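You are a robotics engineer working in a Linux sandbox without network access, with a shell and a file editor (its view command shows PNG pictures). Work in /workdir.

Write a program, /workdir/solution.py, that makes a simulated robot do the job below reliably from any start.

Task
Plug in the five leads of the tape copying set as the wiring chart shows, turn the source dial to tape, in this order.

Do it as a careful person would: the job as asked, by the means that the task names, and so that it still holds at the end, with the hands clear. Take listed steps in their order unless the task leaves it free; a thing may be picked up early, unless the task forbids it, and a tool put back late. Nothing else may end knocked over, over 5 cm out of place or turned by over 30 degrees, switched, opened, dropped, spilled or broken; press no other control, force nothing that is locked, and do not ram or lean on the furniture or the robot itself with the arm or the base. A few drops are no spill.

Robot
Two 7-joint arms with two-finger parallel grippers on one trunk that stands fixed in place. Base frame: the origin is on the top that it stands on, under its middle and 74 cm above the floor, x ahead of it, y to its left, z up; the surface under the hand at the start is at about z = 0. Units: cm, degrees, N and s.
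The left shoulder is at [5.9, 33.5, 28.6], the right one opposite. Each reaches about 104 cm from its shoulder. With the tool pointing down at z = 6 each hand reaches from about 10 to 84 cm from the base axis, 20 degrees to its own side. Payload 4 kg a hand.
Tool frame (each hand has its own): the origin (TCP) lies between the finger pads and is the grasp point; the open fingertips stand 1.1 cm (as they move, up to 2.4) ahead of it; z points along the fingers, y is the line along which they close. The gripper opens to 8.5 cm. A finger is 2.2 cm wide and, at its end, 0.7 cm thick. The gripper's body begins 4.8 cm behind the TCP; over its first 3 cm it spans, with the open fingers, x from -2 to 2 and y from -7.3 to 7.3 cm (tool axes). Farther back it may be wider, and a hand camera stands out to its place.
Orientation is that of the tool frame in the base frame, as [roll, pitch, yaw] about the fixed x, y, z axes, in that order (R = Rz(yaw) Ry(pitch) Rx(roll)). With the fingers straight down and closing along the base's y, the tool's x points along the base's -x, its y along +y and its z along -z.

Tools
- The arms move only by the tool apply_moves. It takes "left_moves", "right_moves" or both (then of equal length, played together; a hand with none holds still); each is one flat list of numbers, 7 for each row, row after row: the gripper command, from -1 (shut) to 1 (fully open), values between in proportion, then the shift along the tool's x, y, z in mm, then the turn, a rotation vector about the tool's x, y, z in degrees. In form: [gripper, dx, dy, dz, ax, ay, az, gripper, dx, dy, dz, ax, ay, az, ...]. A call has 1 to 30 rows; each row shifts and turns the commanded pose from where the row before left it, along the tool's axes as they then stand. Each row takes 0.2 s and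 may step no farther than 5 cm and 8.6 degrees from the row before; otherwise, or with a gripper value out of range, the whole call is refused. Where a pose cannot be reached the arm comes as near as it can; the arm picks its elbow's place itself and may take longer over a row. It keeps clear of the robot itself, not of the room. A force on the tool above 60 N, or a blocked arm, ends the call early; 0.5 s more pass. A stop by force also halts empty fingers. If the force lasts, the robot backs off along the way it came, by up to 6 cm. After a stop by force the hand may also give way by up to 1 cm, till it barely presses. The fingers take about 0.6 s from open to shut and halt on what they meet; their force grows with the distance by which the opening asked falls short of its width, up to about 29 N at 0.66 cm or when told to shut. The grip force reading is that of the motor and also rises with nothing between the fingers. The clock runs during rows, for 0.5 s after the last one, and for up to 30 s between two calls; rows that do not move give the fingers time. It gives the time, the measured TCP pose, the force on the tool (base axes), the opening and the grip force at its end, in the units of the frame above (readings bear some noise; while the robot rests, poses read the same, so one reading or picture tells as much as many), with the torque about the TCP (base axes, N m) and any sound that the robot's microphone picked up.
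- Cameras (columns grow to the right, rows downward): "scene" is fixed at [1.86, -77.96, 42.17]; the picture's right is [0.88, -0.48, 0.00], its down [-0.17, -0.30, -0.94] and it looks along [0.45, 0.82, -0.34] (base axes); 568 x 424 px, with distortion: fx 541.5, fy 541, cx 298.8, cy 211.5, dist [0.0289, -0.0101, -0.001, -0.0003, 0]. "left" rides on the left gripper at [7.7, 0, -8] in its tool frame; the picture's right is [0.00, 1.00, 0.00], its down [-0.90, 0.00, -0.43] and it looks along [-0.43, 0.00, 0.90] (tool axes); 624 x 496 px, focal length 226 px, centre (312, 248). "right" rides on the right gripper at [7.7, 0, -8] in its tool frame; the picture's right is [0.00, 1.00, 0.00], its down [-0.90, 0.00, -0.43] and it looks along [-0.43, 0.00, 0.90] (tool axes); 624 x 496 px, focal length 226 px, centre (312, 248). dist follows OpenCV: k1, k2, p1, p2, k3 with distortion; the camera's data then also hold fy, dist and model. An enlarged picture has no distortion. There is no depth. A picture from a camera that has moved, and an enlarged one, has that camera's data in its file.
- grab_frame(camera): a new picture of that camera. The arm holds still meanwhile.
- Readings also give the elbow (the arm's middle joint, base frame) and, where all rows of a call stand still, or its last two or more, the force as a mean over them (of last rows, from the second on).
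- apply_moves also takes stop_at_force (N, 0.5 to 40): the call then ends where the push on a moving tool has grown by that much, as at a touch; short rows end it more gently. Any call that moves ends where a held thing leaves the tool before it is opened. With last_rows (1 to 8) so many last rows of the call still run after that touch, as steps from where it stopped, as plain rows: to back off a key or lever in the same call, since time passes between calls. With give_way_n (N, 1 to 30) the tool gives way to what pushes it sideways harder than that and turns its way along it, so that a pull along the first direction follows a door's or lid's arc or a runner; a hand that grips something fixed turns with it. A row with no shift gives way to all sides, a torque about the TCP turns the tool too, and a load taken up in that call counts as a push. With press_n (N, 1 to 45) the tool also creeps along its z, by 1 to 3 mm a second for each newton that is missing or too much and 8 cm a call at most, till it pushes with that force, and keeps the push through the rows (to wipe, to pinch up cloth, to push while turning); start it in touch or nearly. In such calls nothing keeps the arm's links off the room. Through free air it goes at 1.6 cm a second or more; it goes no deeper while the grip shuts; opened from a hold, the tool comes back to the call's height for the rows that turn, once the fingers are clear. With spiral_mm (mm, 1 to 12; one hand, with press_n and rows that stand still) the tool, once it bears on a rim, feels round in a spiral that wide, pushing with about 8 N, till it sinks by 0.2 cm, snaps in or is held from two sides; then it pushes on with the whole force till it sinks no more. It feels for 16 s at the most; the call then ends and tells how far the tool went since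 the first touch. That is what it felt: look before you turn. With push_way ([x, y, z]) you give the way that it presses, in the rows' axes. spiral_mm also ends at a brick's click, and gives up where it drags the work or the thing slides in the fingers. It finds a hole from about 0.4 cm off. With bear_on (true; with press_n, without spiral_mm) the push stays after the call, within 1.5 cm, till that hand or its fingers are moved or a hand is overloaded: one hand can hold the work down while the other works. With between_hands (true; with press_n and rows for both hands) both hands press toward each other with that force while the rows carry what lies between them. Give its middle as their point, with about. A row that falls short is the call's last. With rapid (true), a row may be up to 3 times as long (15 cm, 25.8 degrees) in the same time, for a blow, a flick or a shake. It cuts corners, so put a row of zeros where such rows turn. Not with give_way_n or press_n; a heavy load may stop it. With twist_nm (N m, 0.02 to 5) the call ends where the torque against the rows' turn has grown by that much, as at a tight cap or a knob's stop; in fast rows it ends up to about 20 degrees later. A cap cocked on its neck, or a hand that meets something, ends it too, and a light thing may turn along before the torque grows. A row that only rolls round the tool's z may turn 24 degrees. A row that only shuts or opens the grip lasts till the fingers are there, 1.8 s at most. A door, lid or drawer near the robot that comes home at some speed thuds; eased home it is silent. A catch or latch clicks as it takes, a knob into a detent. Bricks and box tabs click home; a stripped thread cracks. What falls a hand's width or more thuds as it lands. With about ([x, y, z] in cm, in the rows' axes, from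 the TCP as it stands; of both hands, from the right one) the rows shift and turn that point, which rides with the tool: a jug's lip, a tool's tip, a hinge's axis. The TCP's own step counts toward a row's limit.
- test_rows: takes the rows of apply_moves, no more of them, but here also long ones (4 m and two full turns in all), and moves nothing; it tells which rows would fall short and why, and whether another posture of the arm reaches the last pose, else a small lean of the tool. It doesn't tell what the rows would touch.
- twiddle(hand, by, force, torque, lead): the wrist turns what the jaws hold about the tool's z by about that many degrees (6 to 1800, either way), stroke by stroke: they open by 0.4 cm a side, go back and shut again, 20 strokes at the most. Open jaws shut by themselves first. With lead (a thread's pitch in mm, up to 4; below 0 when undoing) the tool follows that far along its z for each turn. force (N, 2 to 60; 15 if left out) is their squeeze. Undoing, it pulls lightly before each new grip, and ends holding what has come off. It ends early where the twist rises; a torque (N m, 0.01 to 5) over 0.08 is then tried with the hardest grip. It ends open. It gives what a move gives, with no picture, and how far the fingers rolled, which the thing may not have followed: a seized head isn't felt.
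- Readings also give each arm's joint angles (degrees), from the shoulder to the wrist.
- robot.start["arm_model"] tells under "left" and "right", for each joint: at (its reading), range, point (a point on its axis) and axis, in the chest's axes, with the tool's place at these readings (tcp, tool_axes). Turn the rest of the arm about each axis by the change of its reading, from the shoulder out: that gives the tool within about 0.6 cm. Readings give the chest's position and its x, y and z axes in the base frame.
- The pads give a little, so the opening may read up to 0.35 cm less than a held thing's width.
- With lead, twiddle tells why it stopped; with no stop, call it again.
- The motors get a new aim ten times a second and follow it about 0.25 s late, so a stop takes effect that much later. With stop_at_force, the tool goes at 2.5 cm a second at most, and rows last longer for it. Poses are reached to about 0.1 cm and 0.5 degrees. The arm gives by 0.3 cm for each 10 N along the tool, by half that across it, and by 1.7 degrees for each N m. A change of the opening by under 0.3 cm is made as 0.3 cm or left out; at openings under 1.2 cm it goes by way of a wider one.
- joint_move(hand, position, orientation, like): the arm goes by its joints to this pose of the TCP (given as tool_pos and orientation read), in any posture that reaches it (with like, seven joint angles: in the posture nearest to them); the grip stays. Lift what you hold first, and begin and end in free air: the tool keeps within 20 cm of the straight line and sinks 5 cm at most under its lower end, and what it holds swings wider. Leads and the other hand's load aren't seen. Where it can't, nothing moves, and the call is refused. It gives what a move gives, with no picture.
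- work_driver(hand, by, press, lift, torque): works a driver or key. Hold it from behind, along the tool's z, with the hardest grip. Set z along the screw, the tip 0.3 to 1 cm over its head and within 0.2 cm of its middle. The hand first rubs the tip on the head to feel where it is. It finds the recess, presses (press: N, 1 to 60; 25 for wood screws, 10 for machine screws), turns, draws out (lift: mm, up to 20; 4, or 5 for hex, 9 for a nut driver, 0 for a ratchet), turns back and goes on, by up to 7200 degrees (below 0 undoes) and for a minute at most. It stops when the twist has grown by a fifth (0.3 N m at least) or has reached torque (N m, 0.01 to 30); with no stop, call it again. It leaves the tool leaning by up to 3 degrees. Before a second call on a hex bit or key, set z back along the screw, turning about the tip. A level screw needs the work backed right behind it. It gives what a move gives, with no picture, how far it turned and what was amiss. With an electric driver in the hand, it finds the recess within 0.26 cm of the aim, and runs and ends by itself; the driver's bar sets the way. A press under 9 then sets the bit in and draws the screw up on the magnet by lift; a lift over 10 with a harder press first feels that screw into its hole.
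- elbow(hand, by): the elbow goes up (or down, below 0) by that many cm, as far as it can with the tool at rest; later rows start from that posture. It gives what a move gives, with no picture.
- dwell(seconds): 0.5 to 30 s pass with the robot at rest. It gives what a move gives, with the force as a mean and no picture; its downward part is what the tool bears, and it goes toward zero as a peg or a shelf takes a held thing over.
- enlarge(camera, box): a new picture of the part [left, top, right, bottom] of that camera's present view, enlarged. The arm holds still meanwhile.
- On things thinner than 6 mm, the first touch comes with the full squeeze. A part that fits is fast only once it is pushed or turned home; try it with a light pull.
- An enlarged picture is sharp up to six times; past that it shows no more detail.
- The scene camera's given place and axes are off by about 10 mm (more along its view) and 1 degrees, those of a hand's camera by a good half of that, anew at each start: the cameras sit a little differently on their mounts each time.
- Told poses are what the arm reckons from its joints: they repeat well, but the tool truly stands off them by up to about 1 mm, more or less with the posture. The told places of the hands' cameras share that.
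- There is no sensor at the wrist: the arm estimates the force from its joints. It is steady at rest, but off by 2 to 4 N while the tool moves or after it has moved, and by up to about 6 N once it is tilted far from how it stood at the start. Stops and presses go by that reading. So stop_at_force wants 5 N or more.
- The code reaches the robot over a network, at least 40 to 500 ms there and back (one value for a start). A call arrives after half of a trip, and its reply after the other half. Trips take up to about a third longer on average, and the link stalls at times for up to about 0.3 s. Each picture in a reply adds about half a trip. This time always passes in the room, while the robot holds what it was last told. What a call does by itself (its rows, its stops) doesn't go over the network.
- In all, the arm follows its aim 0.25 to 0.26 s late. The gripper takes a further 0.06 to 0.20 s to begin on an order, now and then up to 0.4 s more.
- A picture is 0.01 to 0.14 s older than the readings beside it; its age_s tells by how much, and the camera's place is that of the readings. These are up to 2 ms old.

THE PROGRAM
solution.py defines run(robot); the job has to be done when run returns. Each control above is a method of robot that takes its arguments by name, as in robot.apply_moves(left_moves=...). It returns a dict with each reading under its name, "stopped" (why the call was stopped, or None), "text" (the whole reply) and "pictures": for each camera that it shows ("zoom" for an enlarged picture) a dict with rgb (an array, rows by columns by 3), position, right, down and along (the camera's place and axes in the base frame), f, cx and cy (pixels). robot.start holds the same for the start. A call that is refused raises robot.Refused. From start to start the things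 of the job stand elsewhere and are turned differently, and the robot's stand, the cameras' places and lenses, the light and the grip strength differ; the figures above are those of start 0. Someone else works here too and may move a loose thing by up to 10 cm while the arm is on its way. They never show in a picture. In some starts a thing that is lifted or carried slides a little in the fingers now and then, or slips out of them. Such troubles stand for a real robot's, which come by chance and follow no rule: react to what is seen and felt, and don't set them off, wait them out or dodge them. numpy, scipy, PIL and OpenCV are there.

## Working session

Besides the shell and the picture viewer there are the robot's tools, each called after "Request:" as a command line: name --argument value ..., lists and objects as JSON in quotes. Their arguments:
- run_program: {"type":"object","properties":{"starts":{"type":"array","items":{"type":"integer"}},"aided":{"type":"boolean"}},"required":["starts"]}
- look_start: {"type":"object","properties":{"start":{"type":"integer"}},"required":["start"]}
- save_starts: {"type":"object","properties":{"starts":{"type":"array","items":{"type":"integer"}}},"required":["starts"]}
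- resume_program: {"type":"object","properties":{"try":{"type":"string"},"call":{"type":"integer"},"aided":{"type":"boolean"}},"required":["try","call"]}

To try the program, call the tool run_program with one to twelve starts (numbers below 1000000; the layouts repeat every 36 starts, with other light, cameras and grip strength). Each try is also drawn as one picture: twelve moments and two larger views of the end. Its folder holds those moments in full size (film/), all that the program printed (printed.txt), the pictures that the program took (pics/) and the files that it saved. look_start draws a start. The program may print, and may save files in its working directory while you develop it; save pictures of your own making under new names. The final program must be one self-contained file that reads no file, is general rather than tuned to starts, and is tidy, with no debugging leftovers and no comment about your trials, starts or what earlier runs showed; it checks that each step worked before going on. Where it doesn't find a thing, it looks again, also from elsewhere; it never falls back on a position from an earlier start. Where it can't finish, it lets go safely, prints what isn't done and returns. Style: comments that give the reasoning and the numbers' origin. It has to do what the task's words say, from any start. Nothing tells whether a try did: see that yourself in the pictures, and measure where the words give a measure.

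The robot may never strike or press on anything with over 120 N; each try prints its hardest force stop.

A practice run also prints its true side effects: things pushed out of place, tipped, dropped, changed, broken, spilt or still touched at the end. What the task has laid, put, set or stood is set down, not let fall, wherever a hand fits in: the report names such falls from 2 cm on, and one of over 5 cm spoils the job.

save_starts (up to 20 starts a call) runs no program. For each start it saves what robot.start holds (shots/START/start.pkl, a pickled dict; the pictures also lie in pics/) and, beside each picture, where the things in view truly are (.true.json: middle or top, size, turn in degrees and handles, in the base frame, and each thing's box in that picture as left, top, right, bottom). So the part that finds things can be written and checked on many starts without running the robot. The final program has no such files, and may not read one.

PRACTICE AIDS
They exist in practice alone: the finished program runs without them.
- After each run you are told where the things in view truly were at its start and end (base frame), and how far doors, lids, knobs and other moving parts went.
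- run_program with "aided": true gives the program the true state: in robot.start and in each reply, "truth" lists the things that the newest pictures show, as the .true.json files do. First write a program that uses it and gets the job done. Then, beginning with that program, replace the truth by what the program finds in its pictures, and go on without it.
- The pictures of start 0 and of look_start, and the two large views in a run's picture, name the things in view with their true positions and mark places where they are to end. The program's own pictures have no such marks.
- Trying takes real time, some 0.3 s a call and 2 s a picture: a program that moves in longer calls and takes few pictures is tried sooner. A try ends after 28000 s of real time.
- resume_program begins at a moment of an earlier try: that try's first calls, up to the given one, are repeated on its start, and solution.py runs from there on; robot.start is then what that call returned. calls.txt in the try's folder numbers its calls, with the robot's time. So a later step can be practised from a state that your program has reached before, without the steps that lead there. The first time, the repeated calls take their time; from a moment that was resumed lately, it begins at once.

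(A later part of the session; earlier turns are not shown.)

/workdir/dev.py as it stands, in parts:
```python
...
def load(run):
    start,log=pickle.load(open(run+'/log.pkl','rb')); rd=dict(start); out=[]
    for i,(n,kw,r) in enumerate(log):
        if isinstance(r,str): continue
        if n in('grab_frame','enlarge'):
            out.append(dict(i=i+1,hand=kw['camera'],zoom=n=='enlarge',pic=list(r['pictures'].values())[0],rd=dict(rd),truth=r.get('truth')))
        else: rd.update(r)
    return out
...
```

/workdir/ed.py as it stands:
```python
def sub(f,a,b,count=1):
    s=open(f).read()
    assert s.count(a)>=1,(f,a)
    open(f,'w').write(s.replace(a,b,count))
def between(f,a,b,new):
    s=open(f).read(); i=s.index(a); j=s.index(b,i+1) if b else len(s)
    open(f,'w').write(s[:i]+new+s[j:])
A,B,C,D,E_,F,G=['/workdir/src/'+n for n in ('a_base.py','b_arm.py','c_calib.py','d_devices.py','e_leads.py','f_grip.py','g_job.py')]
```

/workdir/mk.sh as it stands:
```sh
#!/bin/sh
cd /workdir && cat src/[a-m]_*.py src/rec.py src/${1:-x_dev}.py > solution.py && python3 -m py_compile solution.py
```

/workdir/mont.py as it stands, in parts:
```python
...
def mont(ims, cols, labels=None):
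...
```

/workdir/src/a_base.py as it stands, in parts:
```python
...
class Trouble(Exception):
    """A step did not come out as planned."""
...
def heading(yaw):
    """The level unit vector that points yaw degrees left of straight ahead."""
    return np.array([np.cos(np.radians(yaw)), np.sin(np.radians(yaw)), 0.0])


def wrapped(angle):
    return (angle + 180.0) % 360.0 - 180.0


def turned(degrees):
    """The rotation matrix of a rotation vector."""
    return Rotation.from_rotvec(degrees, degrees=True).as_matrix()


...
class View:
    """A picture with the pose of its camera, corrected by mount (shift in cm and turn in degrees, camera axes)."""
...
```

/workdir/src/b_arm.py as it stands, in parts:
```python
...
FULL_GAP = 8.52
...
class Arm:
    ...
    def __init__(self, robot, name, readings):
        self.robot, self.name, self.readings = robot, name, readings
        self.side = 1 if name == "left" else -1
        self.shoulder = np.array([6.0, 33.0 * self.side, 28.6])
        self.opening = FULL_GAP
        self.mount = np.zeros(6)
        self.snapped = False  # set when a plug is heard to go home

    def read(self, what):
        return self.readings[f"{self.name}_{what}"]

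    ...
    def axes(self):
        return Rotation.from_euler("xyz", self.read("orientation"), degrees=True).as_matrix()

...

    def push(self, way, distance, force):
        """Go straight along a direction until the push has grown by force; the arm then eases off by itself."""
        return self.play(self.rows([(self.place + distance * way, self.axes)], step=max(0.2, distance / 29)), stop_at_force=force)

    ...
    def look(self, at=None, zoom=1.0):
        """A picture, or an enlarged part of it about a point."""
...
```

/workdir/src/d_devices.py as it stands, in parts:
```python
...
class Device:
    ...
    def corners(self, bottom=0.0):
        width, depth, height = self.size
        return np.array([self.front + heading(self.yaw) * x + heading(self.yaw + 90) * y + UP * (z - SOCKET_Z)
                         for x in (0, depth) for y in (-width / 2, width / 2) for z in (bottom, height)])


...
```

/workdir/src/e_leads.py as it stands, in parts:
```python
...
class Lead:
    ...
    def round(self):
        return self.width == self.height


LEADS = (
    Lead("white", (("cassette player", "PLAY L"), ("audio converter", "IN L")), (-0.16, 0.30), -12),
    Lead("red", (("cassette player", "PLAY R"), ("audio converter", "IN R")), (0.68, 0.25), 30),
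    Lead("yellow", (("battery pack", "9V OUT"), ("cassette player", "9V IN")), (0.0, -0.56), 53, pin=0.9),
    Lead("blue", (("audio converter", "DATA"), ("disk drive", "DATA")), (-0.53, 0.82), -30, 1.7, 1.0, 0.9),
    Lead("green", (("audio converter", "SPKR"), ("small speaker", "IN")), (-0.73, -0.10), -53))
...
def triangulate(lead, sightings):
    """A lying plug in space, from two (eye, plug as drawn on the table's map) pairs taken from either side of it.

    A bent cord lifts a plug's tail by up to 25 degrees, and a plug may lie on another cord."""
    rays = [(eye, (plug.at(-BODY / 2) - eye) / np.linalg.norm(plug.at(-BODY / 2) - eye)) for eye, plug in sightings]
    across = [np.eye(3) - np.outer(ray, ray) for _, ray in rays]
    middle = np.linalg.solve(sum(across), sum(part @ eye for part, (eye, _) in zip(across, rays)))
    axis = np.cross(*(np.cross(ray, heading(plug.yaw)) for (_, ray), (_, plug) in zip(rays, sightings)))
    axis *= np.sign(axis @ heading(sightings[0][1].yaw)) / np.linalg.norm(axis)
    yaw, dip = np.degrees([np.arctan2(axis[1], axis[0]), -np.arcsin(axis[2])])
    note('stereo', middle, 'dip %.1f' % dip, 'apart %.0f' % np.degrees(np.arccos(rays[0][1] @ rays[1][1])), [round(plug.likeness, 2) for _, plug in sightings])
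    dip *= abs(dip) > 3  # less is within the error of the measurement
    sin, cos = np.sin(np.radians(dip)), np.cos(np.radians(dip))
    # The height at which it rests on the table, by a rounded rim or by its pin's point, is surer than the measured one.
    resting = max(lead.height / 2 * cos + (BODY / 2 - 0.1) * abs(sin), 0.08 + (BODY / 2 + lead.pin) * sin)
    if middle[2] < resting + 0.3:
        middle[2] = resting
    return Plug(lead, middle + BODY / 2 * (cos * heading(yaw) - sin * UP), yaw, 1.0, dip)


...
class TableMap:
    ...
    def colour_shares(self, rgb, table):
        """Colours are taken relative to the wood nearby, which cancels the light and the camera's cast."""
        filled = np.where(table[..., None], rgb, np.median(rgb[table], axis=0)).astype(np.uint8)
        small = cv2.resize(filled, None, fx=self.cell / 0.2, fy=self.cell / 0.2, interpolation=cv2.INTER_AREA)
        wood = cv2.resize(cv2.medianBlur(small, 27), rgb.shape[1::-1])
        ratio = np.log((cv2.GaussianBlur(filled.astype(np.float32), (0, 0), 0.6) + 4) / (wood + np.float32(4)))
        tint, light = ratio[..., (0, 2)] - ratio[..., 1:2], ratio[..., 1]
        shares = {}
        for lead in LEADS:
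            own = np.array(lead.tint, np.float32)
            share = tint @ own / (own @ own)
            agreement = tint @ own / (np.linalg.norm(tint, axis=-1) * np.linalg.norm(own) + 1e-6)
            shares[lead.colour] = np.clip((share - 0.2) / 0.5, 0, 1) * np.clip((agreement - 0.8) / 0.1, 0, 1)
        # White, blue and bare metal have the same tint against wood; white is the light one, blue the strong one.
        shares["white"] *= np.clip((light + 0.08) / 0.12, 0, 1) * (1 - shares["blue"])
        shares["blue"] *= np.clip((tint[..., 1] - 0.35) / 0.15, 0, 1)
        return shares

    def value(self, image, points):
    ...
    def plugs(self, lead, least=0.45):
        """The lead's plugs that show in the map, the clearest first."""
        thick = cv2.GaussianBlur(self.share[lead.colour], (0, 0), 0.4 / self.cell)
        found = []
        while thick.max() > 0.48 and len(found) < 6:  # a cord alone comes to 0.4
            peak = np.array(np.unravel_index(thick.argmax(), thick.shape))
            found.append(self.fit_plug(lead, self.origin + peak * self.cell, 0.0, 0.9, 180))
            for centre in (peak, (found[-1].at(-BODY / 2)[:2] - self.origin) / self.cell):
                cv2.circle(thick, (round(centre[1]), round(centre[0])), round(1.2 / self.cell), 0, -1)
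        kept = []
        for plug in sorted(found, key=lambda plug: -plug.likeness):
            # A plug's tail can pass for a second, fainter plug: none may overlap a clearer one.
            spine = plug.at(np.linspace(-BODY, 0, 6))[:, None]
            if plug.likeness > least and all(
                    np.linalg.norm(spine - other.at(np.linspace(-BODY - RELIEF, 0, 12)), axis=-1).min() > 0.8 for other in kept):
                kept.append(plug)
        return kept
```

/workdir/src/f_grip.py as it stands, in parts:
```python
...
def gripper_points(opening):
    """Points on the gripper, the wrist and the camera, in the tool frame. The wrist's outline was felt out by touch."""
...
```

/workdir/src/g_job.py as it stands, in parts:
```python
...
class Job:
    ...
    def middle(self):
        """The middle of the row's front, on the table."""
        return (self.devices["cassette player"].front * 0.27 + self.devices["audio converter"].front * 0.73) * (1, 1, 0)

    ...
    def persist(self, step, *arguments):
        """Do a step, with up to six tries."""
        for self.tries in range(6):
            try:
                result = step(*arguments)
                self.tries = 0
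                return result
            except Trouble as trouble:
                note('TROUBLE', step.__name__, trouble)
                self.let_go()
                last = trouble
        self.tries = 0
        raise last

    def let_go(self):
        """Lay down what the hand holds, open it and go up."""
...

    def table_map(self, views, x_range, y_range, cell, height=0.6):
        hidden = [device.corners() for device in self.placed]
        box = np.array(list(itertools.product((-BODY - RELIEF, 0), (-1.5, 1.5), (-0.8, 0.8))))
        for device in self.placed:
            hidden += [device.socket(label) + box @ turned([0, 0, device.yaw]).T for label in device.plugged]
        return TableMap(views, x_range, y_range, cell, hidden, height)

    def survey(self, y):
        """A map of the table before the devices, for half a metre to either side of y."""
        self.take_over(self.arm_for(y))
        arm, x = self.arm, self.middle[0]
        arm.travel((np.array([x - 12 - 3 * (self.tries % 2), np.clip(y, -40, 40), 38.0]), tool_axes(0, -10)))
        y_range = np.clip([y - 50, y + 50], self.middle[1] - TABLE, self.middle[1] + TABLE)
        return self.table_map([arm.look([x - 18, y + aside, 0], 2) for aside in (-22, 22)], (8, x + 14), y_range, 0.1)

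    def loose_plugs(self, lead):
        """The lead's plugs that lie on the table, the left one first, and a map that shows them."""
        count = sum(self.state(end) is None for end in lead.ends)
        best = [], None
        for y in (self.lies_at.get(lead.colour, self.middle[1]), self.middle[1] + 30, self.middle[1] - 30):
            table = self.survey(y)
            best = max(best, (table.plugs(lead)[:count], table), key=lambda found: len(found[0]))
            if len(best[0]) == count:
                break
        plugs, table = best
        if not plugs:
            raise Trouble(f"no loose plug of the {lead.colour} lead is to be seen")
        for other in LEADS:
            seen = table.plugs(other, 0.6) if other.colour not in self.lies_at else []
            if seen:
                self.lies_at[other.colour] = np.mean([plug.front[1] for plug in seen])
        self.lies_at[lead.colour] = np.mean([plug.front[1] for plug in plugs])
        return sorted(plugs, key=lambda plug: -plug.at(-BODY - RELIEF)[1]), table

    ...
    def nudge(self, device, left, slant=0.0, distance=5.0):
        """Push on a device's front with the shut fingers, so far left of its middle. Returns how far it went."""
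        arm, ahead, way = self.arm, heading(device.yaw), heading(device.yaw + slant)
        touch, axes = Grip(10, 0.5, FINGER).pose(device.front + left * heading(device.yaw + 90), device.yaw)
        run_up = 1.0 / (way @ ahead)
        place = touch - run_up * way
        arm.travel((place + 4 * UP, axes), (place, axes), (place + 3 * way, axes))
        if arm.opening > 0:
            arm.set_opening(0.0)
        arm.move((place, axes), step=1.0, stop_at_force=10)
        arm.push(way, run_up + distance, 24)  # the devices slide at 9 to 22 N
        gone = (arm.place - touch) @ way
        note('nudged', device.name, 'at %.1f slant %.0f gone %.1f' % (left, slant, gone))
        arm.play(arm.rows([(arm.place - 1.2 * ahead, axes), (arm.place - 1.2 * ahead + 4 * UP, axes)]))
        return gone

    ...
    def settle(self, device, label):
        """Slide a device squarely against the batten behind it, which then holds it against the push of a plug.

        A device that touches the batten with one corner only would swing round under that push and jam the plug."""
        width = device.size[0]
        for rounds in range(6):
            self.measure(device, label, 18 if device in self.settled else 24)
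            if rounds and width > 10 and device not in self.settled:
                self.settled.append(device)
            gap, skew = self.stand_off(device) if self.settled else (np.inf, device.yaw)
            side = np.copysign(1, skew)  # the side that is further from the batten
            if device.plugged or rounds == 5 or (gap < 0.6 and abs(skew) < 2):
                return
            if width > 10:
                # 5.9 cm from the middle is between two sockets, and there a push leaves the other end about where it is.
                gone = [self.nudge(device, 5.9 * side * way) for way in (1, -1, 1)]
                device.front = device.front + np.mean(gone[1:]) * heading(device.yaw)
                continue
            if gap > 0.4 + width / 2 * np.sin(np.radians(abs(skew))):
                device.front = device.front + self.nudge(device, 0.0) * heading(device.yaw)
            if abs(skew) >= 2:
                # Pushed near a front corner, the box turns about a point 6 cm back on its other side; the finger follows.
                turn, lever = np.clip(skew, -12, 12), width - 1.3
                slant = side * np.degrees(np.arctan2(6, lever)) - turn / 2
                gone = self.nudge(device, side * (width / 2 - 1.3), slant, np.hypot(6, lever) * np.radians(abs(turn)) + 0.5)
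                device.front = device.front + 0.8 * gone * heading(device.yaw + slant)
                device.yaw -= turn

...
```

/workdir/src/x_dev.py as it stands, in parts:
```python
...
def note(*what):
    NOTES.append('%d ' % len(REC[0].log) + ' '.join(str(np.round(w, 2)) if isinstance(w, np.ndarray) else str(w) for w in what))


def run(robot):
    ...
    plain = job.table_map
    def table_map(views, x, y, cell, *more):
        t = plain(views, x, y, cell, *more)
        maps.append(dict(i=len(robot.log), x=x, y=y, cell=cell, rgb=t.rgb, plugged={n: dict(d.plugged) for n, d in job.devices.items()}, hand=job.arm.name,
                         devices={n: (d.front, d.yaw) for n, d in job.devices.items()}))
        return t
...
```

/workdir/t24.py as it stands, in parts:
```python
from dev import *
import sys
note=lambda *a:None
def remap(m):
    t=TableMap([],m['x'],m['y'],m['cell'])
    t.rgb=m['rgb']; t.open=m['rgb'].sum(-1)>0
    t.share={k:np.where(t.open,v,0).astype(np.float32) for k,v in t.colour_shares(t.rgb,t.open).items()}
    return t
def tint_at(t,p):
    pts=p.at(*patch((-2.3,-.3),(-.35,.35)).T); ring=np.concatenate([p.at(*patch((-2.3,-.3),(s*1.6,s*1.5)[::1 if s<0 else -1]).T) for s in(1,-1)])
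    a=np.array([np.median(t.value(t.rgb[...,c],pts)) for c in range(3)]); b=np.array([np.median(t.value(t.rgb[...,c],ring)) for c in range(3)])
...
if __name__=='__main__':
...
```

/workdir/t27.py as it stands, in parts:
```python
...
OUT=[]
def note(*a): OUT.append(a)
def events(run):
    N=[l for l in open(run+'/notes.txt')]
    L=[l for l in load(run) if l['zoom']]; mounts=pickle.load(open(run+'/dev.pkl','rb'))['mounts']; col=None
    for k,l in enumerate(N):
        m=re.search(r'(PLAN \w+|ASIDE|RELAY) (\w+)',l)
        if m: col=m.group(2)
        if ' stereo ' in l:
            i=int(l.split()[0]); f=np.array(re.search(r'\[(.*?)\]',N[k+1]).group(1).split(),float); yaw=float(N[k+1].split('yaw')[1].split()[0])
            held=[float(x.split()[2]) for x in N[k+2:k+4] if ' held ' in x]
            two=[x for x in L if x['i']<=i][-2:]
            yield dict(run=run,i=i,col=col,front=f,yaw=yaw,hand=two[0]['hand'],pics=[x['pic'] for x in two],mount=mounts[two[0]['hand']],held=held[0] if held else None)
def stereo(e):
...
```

```bash
cd /workdir && cp -r src src_028 && cat > t28.py <<'EOF'
from t27 import *
E=pickle.load(open('v/events.pkl','rb'))
sel=[e for e in E if e['col'] in sys.argv[1:]]
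rows=[]
for e in sel:
    p,z,dip,like=stereo(e); rows.append((z,dip,like))
    print(e['run'][14:],e['col'][0],e['hand'][0],'z %.2f dip %.1f like %.2f'%(z,dip,like),'held',e['held'],'d',((p.front-e['front'])@turned([0,0,e['yaw']])).round(2),'dyaw %.1f'%wrapped(p.yaw-e['yaw']))
r=np.array(rows); f=abs(r[:,1])<6
print('flat z',r[f,0].mean().round(2),r[f,0].std().round(2),'dip',r[f,1].mean().round(2),r[f,1].std().round(2),'like',r[:,2].mean().round(2),r[:,2].min())
EOF
time python3 t28.py white
```

```text
Traceback (most recent call last):
  File "/workdir/t28.py", line 6, in <module>
    p,z,dip,like=stereo(e); rows.append((z,dip,like))
                 ~~~~~~^^^
  File "/workdir/t27.py", line 24, in stereo
    p=triangulate(lead,S); o=OUT[-1]
  File "src/e_leads.py", line 56, in triangulate
    note('stereo', middle, 'dip %.1f' % dip, 'apart %.0f' % np.degrees(np.arccos(rays[0][1] @ rays[1][1])), [round(plug.likeness, 2) for _, plug in sightings])
    ^^^^
NameError: name 'note' is not defined. Did you mean: 'None'?

real	0m1.442s
user	0m0.854s
sys	0m0.369s
```

```bash
cd /workdir && sed -i 's/^OUT=\[\]$/OUT=[]\nimport dev/; s/^def events(run):/dev.note=note\ndef events(run):/' t27.py && time python3 t28.py white
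```

```text
1 w l z 0.60 dip -1.2 like 0.65 held -0.22 d [ 0.02 -0.    0.  ] dyaw -0.3
13 w l z 0.60 dip -0.0 like 0.66 held -0.22 d [-0.02  0.03  0.  ] dyaw 0.0
13 w l z 0.60 dip 0.0 like 0.65 held -0.29 d [0.01 0.01 0.  ] dyaw 0.0
19 w l z 0.60 dip 0.0 like 0.66 held -0.25 d [-0.   -0.01  0.  ] dyaw -0.8
19 w r z 0.60 dip -0.0 like 0.56 held -0.18 d [0.01 0.   0.  ] dyaw -0.8
2 w r z 0.60 dip -1.0 like 0.68 held 0.04 d [-0.02  0.02  0.  ] dyaw 0.4
2 w r z 0.60 dip -1.0 like 0.63 held -0.1 d [-0.  0.  0.] dyaw -0.4
20 w r z 0.60 dip -1.0 like 0.62 held -0.15 d [-0.02 -0.01  0.  ] dyaw 0.4
20 w r z 0.60 dip 0.0 like 0.60 held -0.23 d [-0.01 -0.    0.  ] dyaw 0.0
26 w l z 0.94 dip 0.0 like 0.70 held -0.49 d [-0.    0.01 -0.01] dyaw 0.0
26 w r z 0.92 dip -0.9 like 0.56 held 0.04 d [-0.01  0.    0.32] dyaw -0.4
29 w r z 0.60 dip -1.0 like 0.72 held -0.17 d [ 0.   -0.02  0.  ] dyaw -0.4
29 w r z 0.60 dip -1.9 like 0.65 held -0.01 d [ 0. -0.  0.] dyaw 0.0
3 w l z 0.91 dip -1.0 like 0.67 held -0.54 d [ 0.02  0.01 -0.  ] dyaw 0.4
3 w r z 0.60 dip -1.0 like 0.60 held 0.09 d [-0.    0.1  -0.22] dyaw 1.9
3 w r z 0.60 dip -0.0 like 0.66 held 0.15 d [0.02 0.03 0.  ] dyaw 0.8
34 w r z 0.60 dip -1.0 like 0.65 held -0.37 d [-0.02  0.    0.  ] dyaw -0.4
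34 w r z 0.60 dip -1.9 like 0.62 held -0.31 d [-0.01 -0.    0.  ] dyaw -0.1
5 w l z 0.60 dip 1.3 like 0.71 held -0.13 d [ 0.01 -0.    0.  ] dyaw 0.2
5 w l z 0.91 dip -1.8 like 0.64 held -0.55 d [ 0.02  0.01 -0.  ] dyaw 0.0
7 w l z 0.60 dip -1.0 like 0.63 held 0.07 d [-0.01  0.02  0.  ] dyaw 0.4
7 w r z 0.60 dip -1.0 like 0.66 held -0.18 d [-0.01 -0.    0.  ] dyaw -0.4
9 w r z 0.60 dip 0.0 like 0.75 held -0.14 d [0.02 0.02 0.  ] dyaw 0.8
9 w r z 0.90 dip -2.9 like 0.72 held -0.54 d [0.01 0.01 0.  ] dyaw -0.3
flat z 0.67 0.13 dip -0.76 0.86 like 0.65 0.56
real	0m4.187s
user	0m3.472s
sys	0m0.929s
```

```bash
cd /workdir && sed -i 's/^def note(\*a): OUT.append(a)/def note(*a): OUT.append([np.array(x) if isinstance(x,np.ndarray) else x for x in a])/' t27.py && python3 t28.py white | tail -1 && python3 - <<'EOF'
from ed import *
sub(E_,'''        shares["white"] *= np.clip((light + 0.08) / 0.12, 0, 1) * (1 - shares["blue"])
        shares["blue"] *= np.clip((tint[..., 1] - 0.35) / 0.15, 0, 1)
''','''        shares["blue"] *= np.clip((tint[..., 1] - 0.35) / 0.15, 0, 1)
        shares["white"] *= np.clip((light + 0.08) / 0.12, 0, 1) * (1 - shares["blue"])
''')
EOF
python3 t28.py white | tail -1; for v in "0.16) / 0.12" "0.25) / 0.15" "0.35) / 0.15"; do cp src/e_leads.py /tmp/e.py; sed -i "s|(light + 0.08) / 0.12|(light + $v|" src/e_leads.py; echo $v; python3 t28.py white | tail -1; cp /tmp/e.py src/e_leads.py; done; for c in red yellow blue green; do python3 t28.py $c | tail -1; done
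```

```text
flat z 0.77 0.1 dip -0.76 0.86 like 0.65 0.56
flat z 0.8 0.09 dip -0.93 1.01 like 0.85 0.58
0.16) / 0.12
flat z 0.76 0.1 dip -0.67 0.79 like 0.88 0.74
0.25) / 0.15
flat z 0.75 0.1 dip -0.84 0.87 like 0.89 0.73
0.35) / 0.15
flat z 0.74 0.11 dip -0.79 1.11 like 0.89 0.73
flat z 0.67 0.07 dip -0.74 0.49 like 0.96 0.94
flat z 0.75 0.09 dip 0.01 2.12 like 0.93 0.83
flat z 0.63 0.11 dip 0.09 0.88 like 0.9 0.86
flat z 0.69 0.1 dip 0.1 2.06 like 0.96 0.92
```

```bash
cd /workdir && cat > t29.py <<'EOF'
from t24 import *
for run in sorted(glob.glob('runs/028_*'))+sorted(glob.glob('runs/023_*')):
    M=[m for m in pickle.load(open(run+'/dev.pkl','rb'))['maps'] if m['cell']>.08]
    t=remap(M[0]); print(run[5:],end=' ')
    ps=t.plugs(LEADS[0],.3)
    print(*['%.2f(%.0f,%.0f)'%(p.likeness,*p.front[:2]) for p in ps])
EOF
for v in "0.08) / 0.12" "0.2) / 0.14"; do cp src/e_leads.py /tmp/e.py; sed -i "s|(light + 0.08) / 0.12|(light + $v|" src/e_leads.py; echo $v; python3 t29.py; cp /tmp/e.py src/e_leads.py; done
```

```text
0.08) / 0.12
028_start1 0.91(39,-22) 0.86(42,-28) 0.73(10,-37)
028_start13 0.93(34,-22) 0.91(33,-29)
028_start19 0.87(40,-16) 0.84(41,-21) 0.71(9,32) 0.48(8,-39)
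028_start2 0.93(44,-19) 0.92(43,-26)
028_start20 0.92(38,-8) 0.92(33,-14)
028_start26 0.89(37,-5) 0.81(33,-10)
028_start29 0.93(41,-16) 0.93(41,-9)
028_start3 0.93(34,-4) 0.92(36,-10)
028_start34 0.93(39,-11) 0.93(38,-17)
028_start5 0.90(38,-24) 0.88(33,-31)
028_start7 0.93(38,-7) 0.93(40,-13)
028_start9 0.92(41,-9) 0.92(41,-16)
023_start15 0.94(33,-11) 0.92(36,-17)
023_start22 0.93(38,-8) 0.93(37,-1)
023_start8 0.93(37,-7) 0.89(32,-12) 0.73(9,37)
0.2) / 0.14
028_start1 0.85(39,-22) 0.82(42,-28) 0.71(10,-37)
028_start13 0.91(35,-22) 0.89(33,-29)
028_start19 0.80(40,-16) 0.79(41,-21) 0.70(9,38) 0.49(8,-39)
028_start2 0.89(44,-19) 0.88(43,-26)
028_start20 0.92(38,-8) 0.91(33,-14)
028_start26 0.92(37,-5) 0.86(33,-10)
028_start29 0.93(41,-9) 0.90(41,-16)
028_start3 0.90(34,-4) 0.87(36,-10)
028_start34 0.93(39,-11) 0.92(38,-17)
028_start5 0.91(38,-24) 0.89(33,-31)
028_start7 0.92(38,-7) 0.91(40,-13)
028_start9 0.92(41,-9) 0.91(41,-16)
023_start15 0.91(33,-11) 0.87(36,-17)
023_start22 0.93(37,-1) 0.93(38,-8)
023_start8 0.93(37,-7) 0.91(32,-12) 0.73(9,37)
```

```bash
cd /workdir && python3 - <<'EOF'
from ed import *
sub(E_,"(light + 0.08) / 0.12","(light + 0.16) / 0.12")
sub(E_,'''    if middle[2] < resting + 0.3:
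''','''    middle[2] -= 0.12  # a plug's lit top shows better than its shaded underside
    if middle[2] < resting + 0.3:
''')
sub(E_,"cv2.GaussianBlur(self.share[lead.colour], (0, 0), 0.4 / self.cell)","cv2.GaussianBlur(self.share[lead.colour], (0, 0), 0.4 / self.cell, borderType=cv2.BORDER_CONSTANT)")
sub(B,'''    def push(self, way, distance, force):''','''    def push(self, way, distance, force, step=0.2):''')
sub(B,"step=max(0.2, distance / 29)","step=max(step, distance / 29)")
sub(B,'''        self.opening = FULL_GAP
        self.mount''','''        self.pedestal = np.array(list(itertools.product((0.0, 12.5), self.side * np.array([27.0, 40.0]), (0.0, 25.0))))
        self.opening = FULL_GAP
        self.mount''')
sub(G,'''    def table_map(self, views, x_range, y_range, cell, height=0.6):
        hidden = [device.corners() for device in self.placed]
''','''    def table_map(self, views, x_range, y_range, cell, height=0.6, hidden=()):
        """A map without the devices and the plugs in their sockets."""
        hidden = [*hidden, *(device.corners() for device in self.placed)]
''')
sub(G,'''        return self.table_map([arm.look([x - 18, y + aside, 0], 2) for aside in (-22, 22)], (8, x + 14), y_range, 0.1)
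''','''        views = [arm.look([x - 18, y + aside, 0], 2) for aside in (-22, 22)]
        # Edges of the robot's white pedestals and of its fingers could pass for a white plug.
        gripper = gripper_points(arm.opening)
        fingers = arm.place + gripper[gripper[:, 2] > -5] @ arm.axes.T
        return self.table_map(views, (8, x + 14), y_range, 0.1, hidden=[fingers, *(each.pedestal for each in self.arms)])
''')
between(G,'''        best = [], None
''','''        if not plugs:
            raise Trouble(f"no loose''','''
        def belief(plug):
            """A clear plug comes to 0.9 and a bend of cord to 0.65 at most; where a hand has failed there may be no plug."""
            return plug.likeness - 0.1 * min(2, sum(np.linalg.norm(plan.plug.front - plug.front) < 2 for plan in self.failed))

        surveys = []
        for y in (self.lies_at.get(lead.colour, self.middle[1]), self.middle[1] + 30, self.middle[1] - 30):
            table = self.survey(y)
            plugs = sorted(table.plugs(lead), key=belief, reverse=True)[:count]
            surveys.append((plugs, table))
            if len(plugs) == count and belief(plugs[-1]) > 0.66:
                break
        else:
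            plugs, table = max(surveys, key=lambda survey: sum(map(belief, survey[0])))
''')
sub(G,"arm.push(way, run_up + distance, 24)  #","arm.push(way, run_up + distance, 24, step=0.12)  #")
sub(G,"device.front = device.front + self.nudge(device, 0.0) * heading(device.yaw)","device.front = device.front + self.nudge(device, 0.0, distance=min(gap + 0.6, 5.0)) * heading(device.yaw)")
sub(G,'''            except Trouble as trouble:
                note('TROUBLE', step.__name__, trouble)
                self.let_go()
                last = trouble
        self.tries = 0
        raise last
''','''            except (Trouble, ValueError) as trouble:  # a fit to a useless picture may end in the latter
                note('TROUBLE', step.__name__, repr(trouble))
                self.let_go()
                reason = str(trouble)
        self.tries = 0
        raise Trouble(reason)
''')
sub('/workdir/src/x_dev.py','''def table_map(views, x, y, cell, *more):
        t = plain(views, x, y, cell, *more)''','''def table_map(views, x, y, cell, *more, **kw):
        t = plain(views, x, y, cell, *more, **kw)''')
EOF
./mk.sh && cat > t30.py <<'EOF'
from dev import *
import dev; dev.note=lambda *a:None
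ims=[]
for run in ['runs/028_start1','runs/028_start19']:
    D=pickle.load(open(run+'/dev.pkl','rb')); L=load(run)
    for m in [m for m in D['maps'] if m['cell']>.08][:1]:
        two=[l for l in L if l['i']<=m['i']][-2:]
        job=Job(type('R',(),dict(start=two[0]['rd']))); arm=[a for a in job.arms if a.name==m['hand']][0]; arm.opening=arm.read('finger_gap')
        for n,(f,y) in m['devices'].items(): job.devices[n].front,job.devices[n].yaw=f,y
        views=[View(l['pic'],D['mounts'][m['hand']]) for l in two]
        g=gripper_points(arm.opening); fingers=arm.place+g[g[:,2]>-5]@arm.axes.T
        t=job.table_map(views,m['x'],m['y'],.1,hidden=[fingers,*(a.pedestal for a in job.arms)])
        ims+=[m['rgb'][::-1,::-1,::-1],t.rgb[::-1,::-1,::-1]]
        for lead in LEADS: print(lead.colour,*['%.2f(%.0f,%.0f)'%(p.likeness,*p.front[:2]) for p in t.plugs(lead,.3)])
cv2.imwrite('v/a.png',mont([cv2.resize(i,None,fx=.6,fy=.6,interpolation=cv2.INTER_AREA) for i in ims],2,list(range(4))))
EOF
python3 t30.py
```

```text
white 0.87(39,-22) 0.83(42,-28)
red 0.88(43,19) 0.84(42,25)
yellow 0.89(36,8) 0.87(34,14)
blue 0.81(41,-34) 0.77(37,-39)
green 0.91(39,-12) 0.91(39,-6)
white 0.82(40,-16) 0.81(41,-21)
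red 0.89(32,26) 0.85(34,33)
yellow 0.91(32,8) 0.87(37,14) 0.48(27,13)
blue 0.90(33,-23) 0.84(28,-29)
green 0.91(44,13) 0.91(44,6)
```

View /workdir/v/a.png

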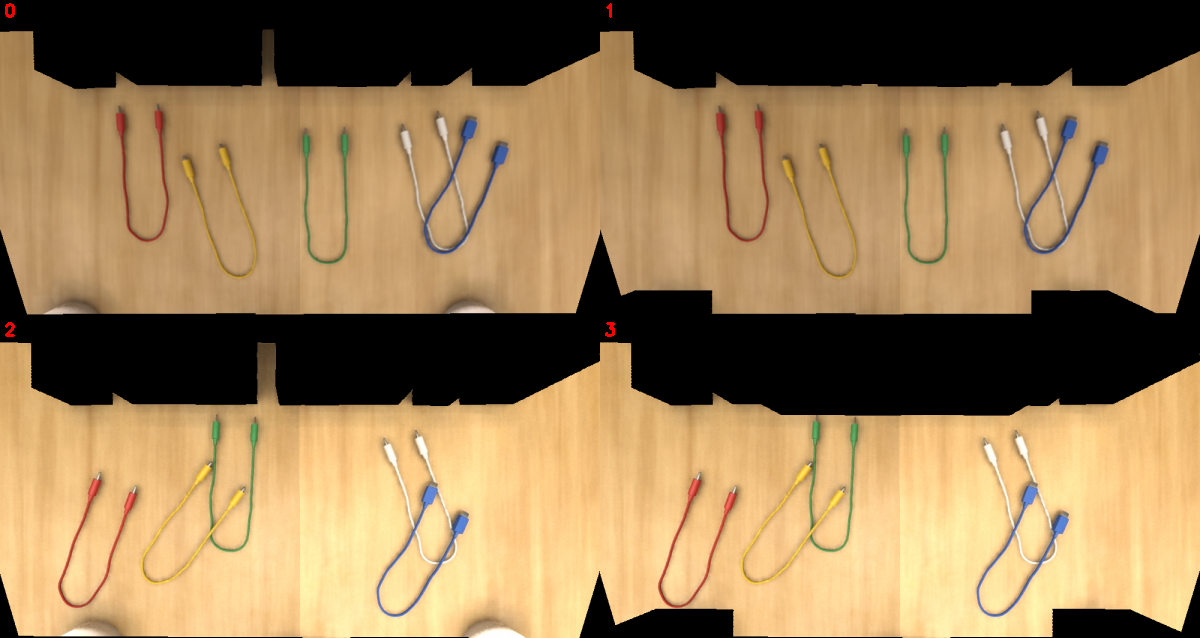

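```bash
cd /workdir && python3 - <<'EOF'
from ed import *
between(G,'''        # Edges of the robot's white pedestals''','''    def loose_plugs''','''        # The edge of an arm's white pedestal could pass for a white plug.
        return self.table_map(views, (8, x + 14), y_range, 0.1, hidden=[each.pedestal for each in self.arms])

''')
EOF
./mk.sh
```

```text
(no output)
```

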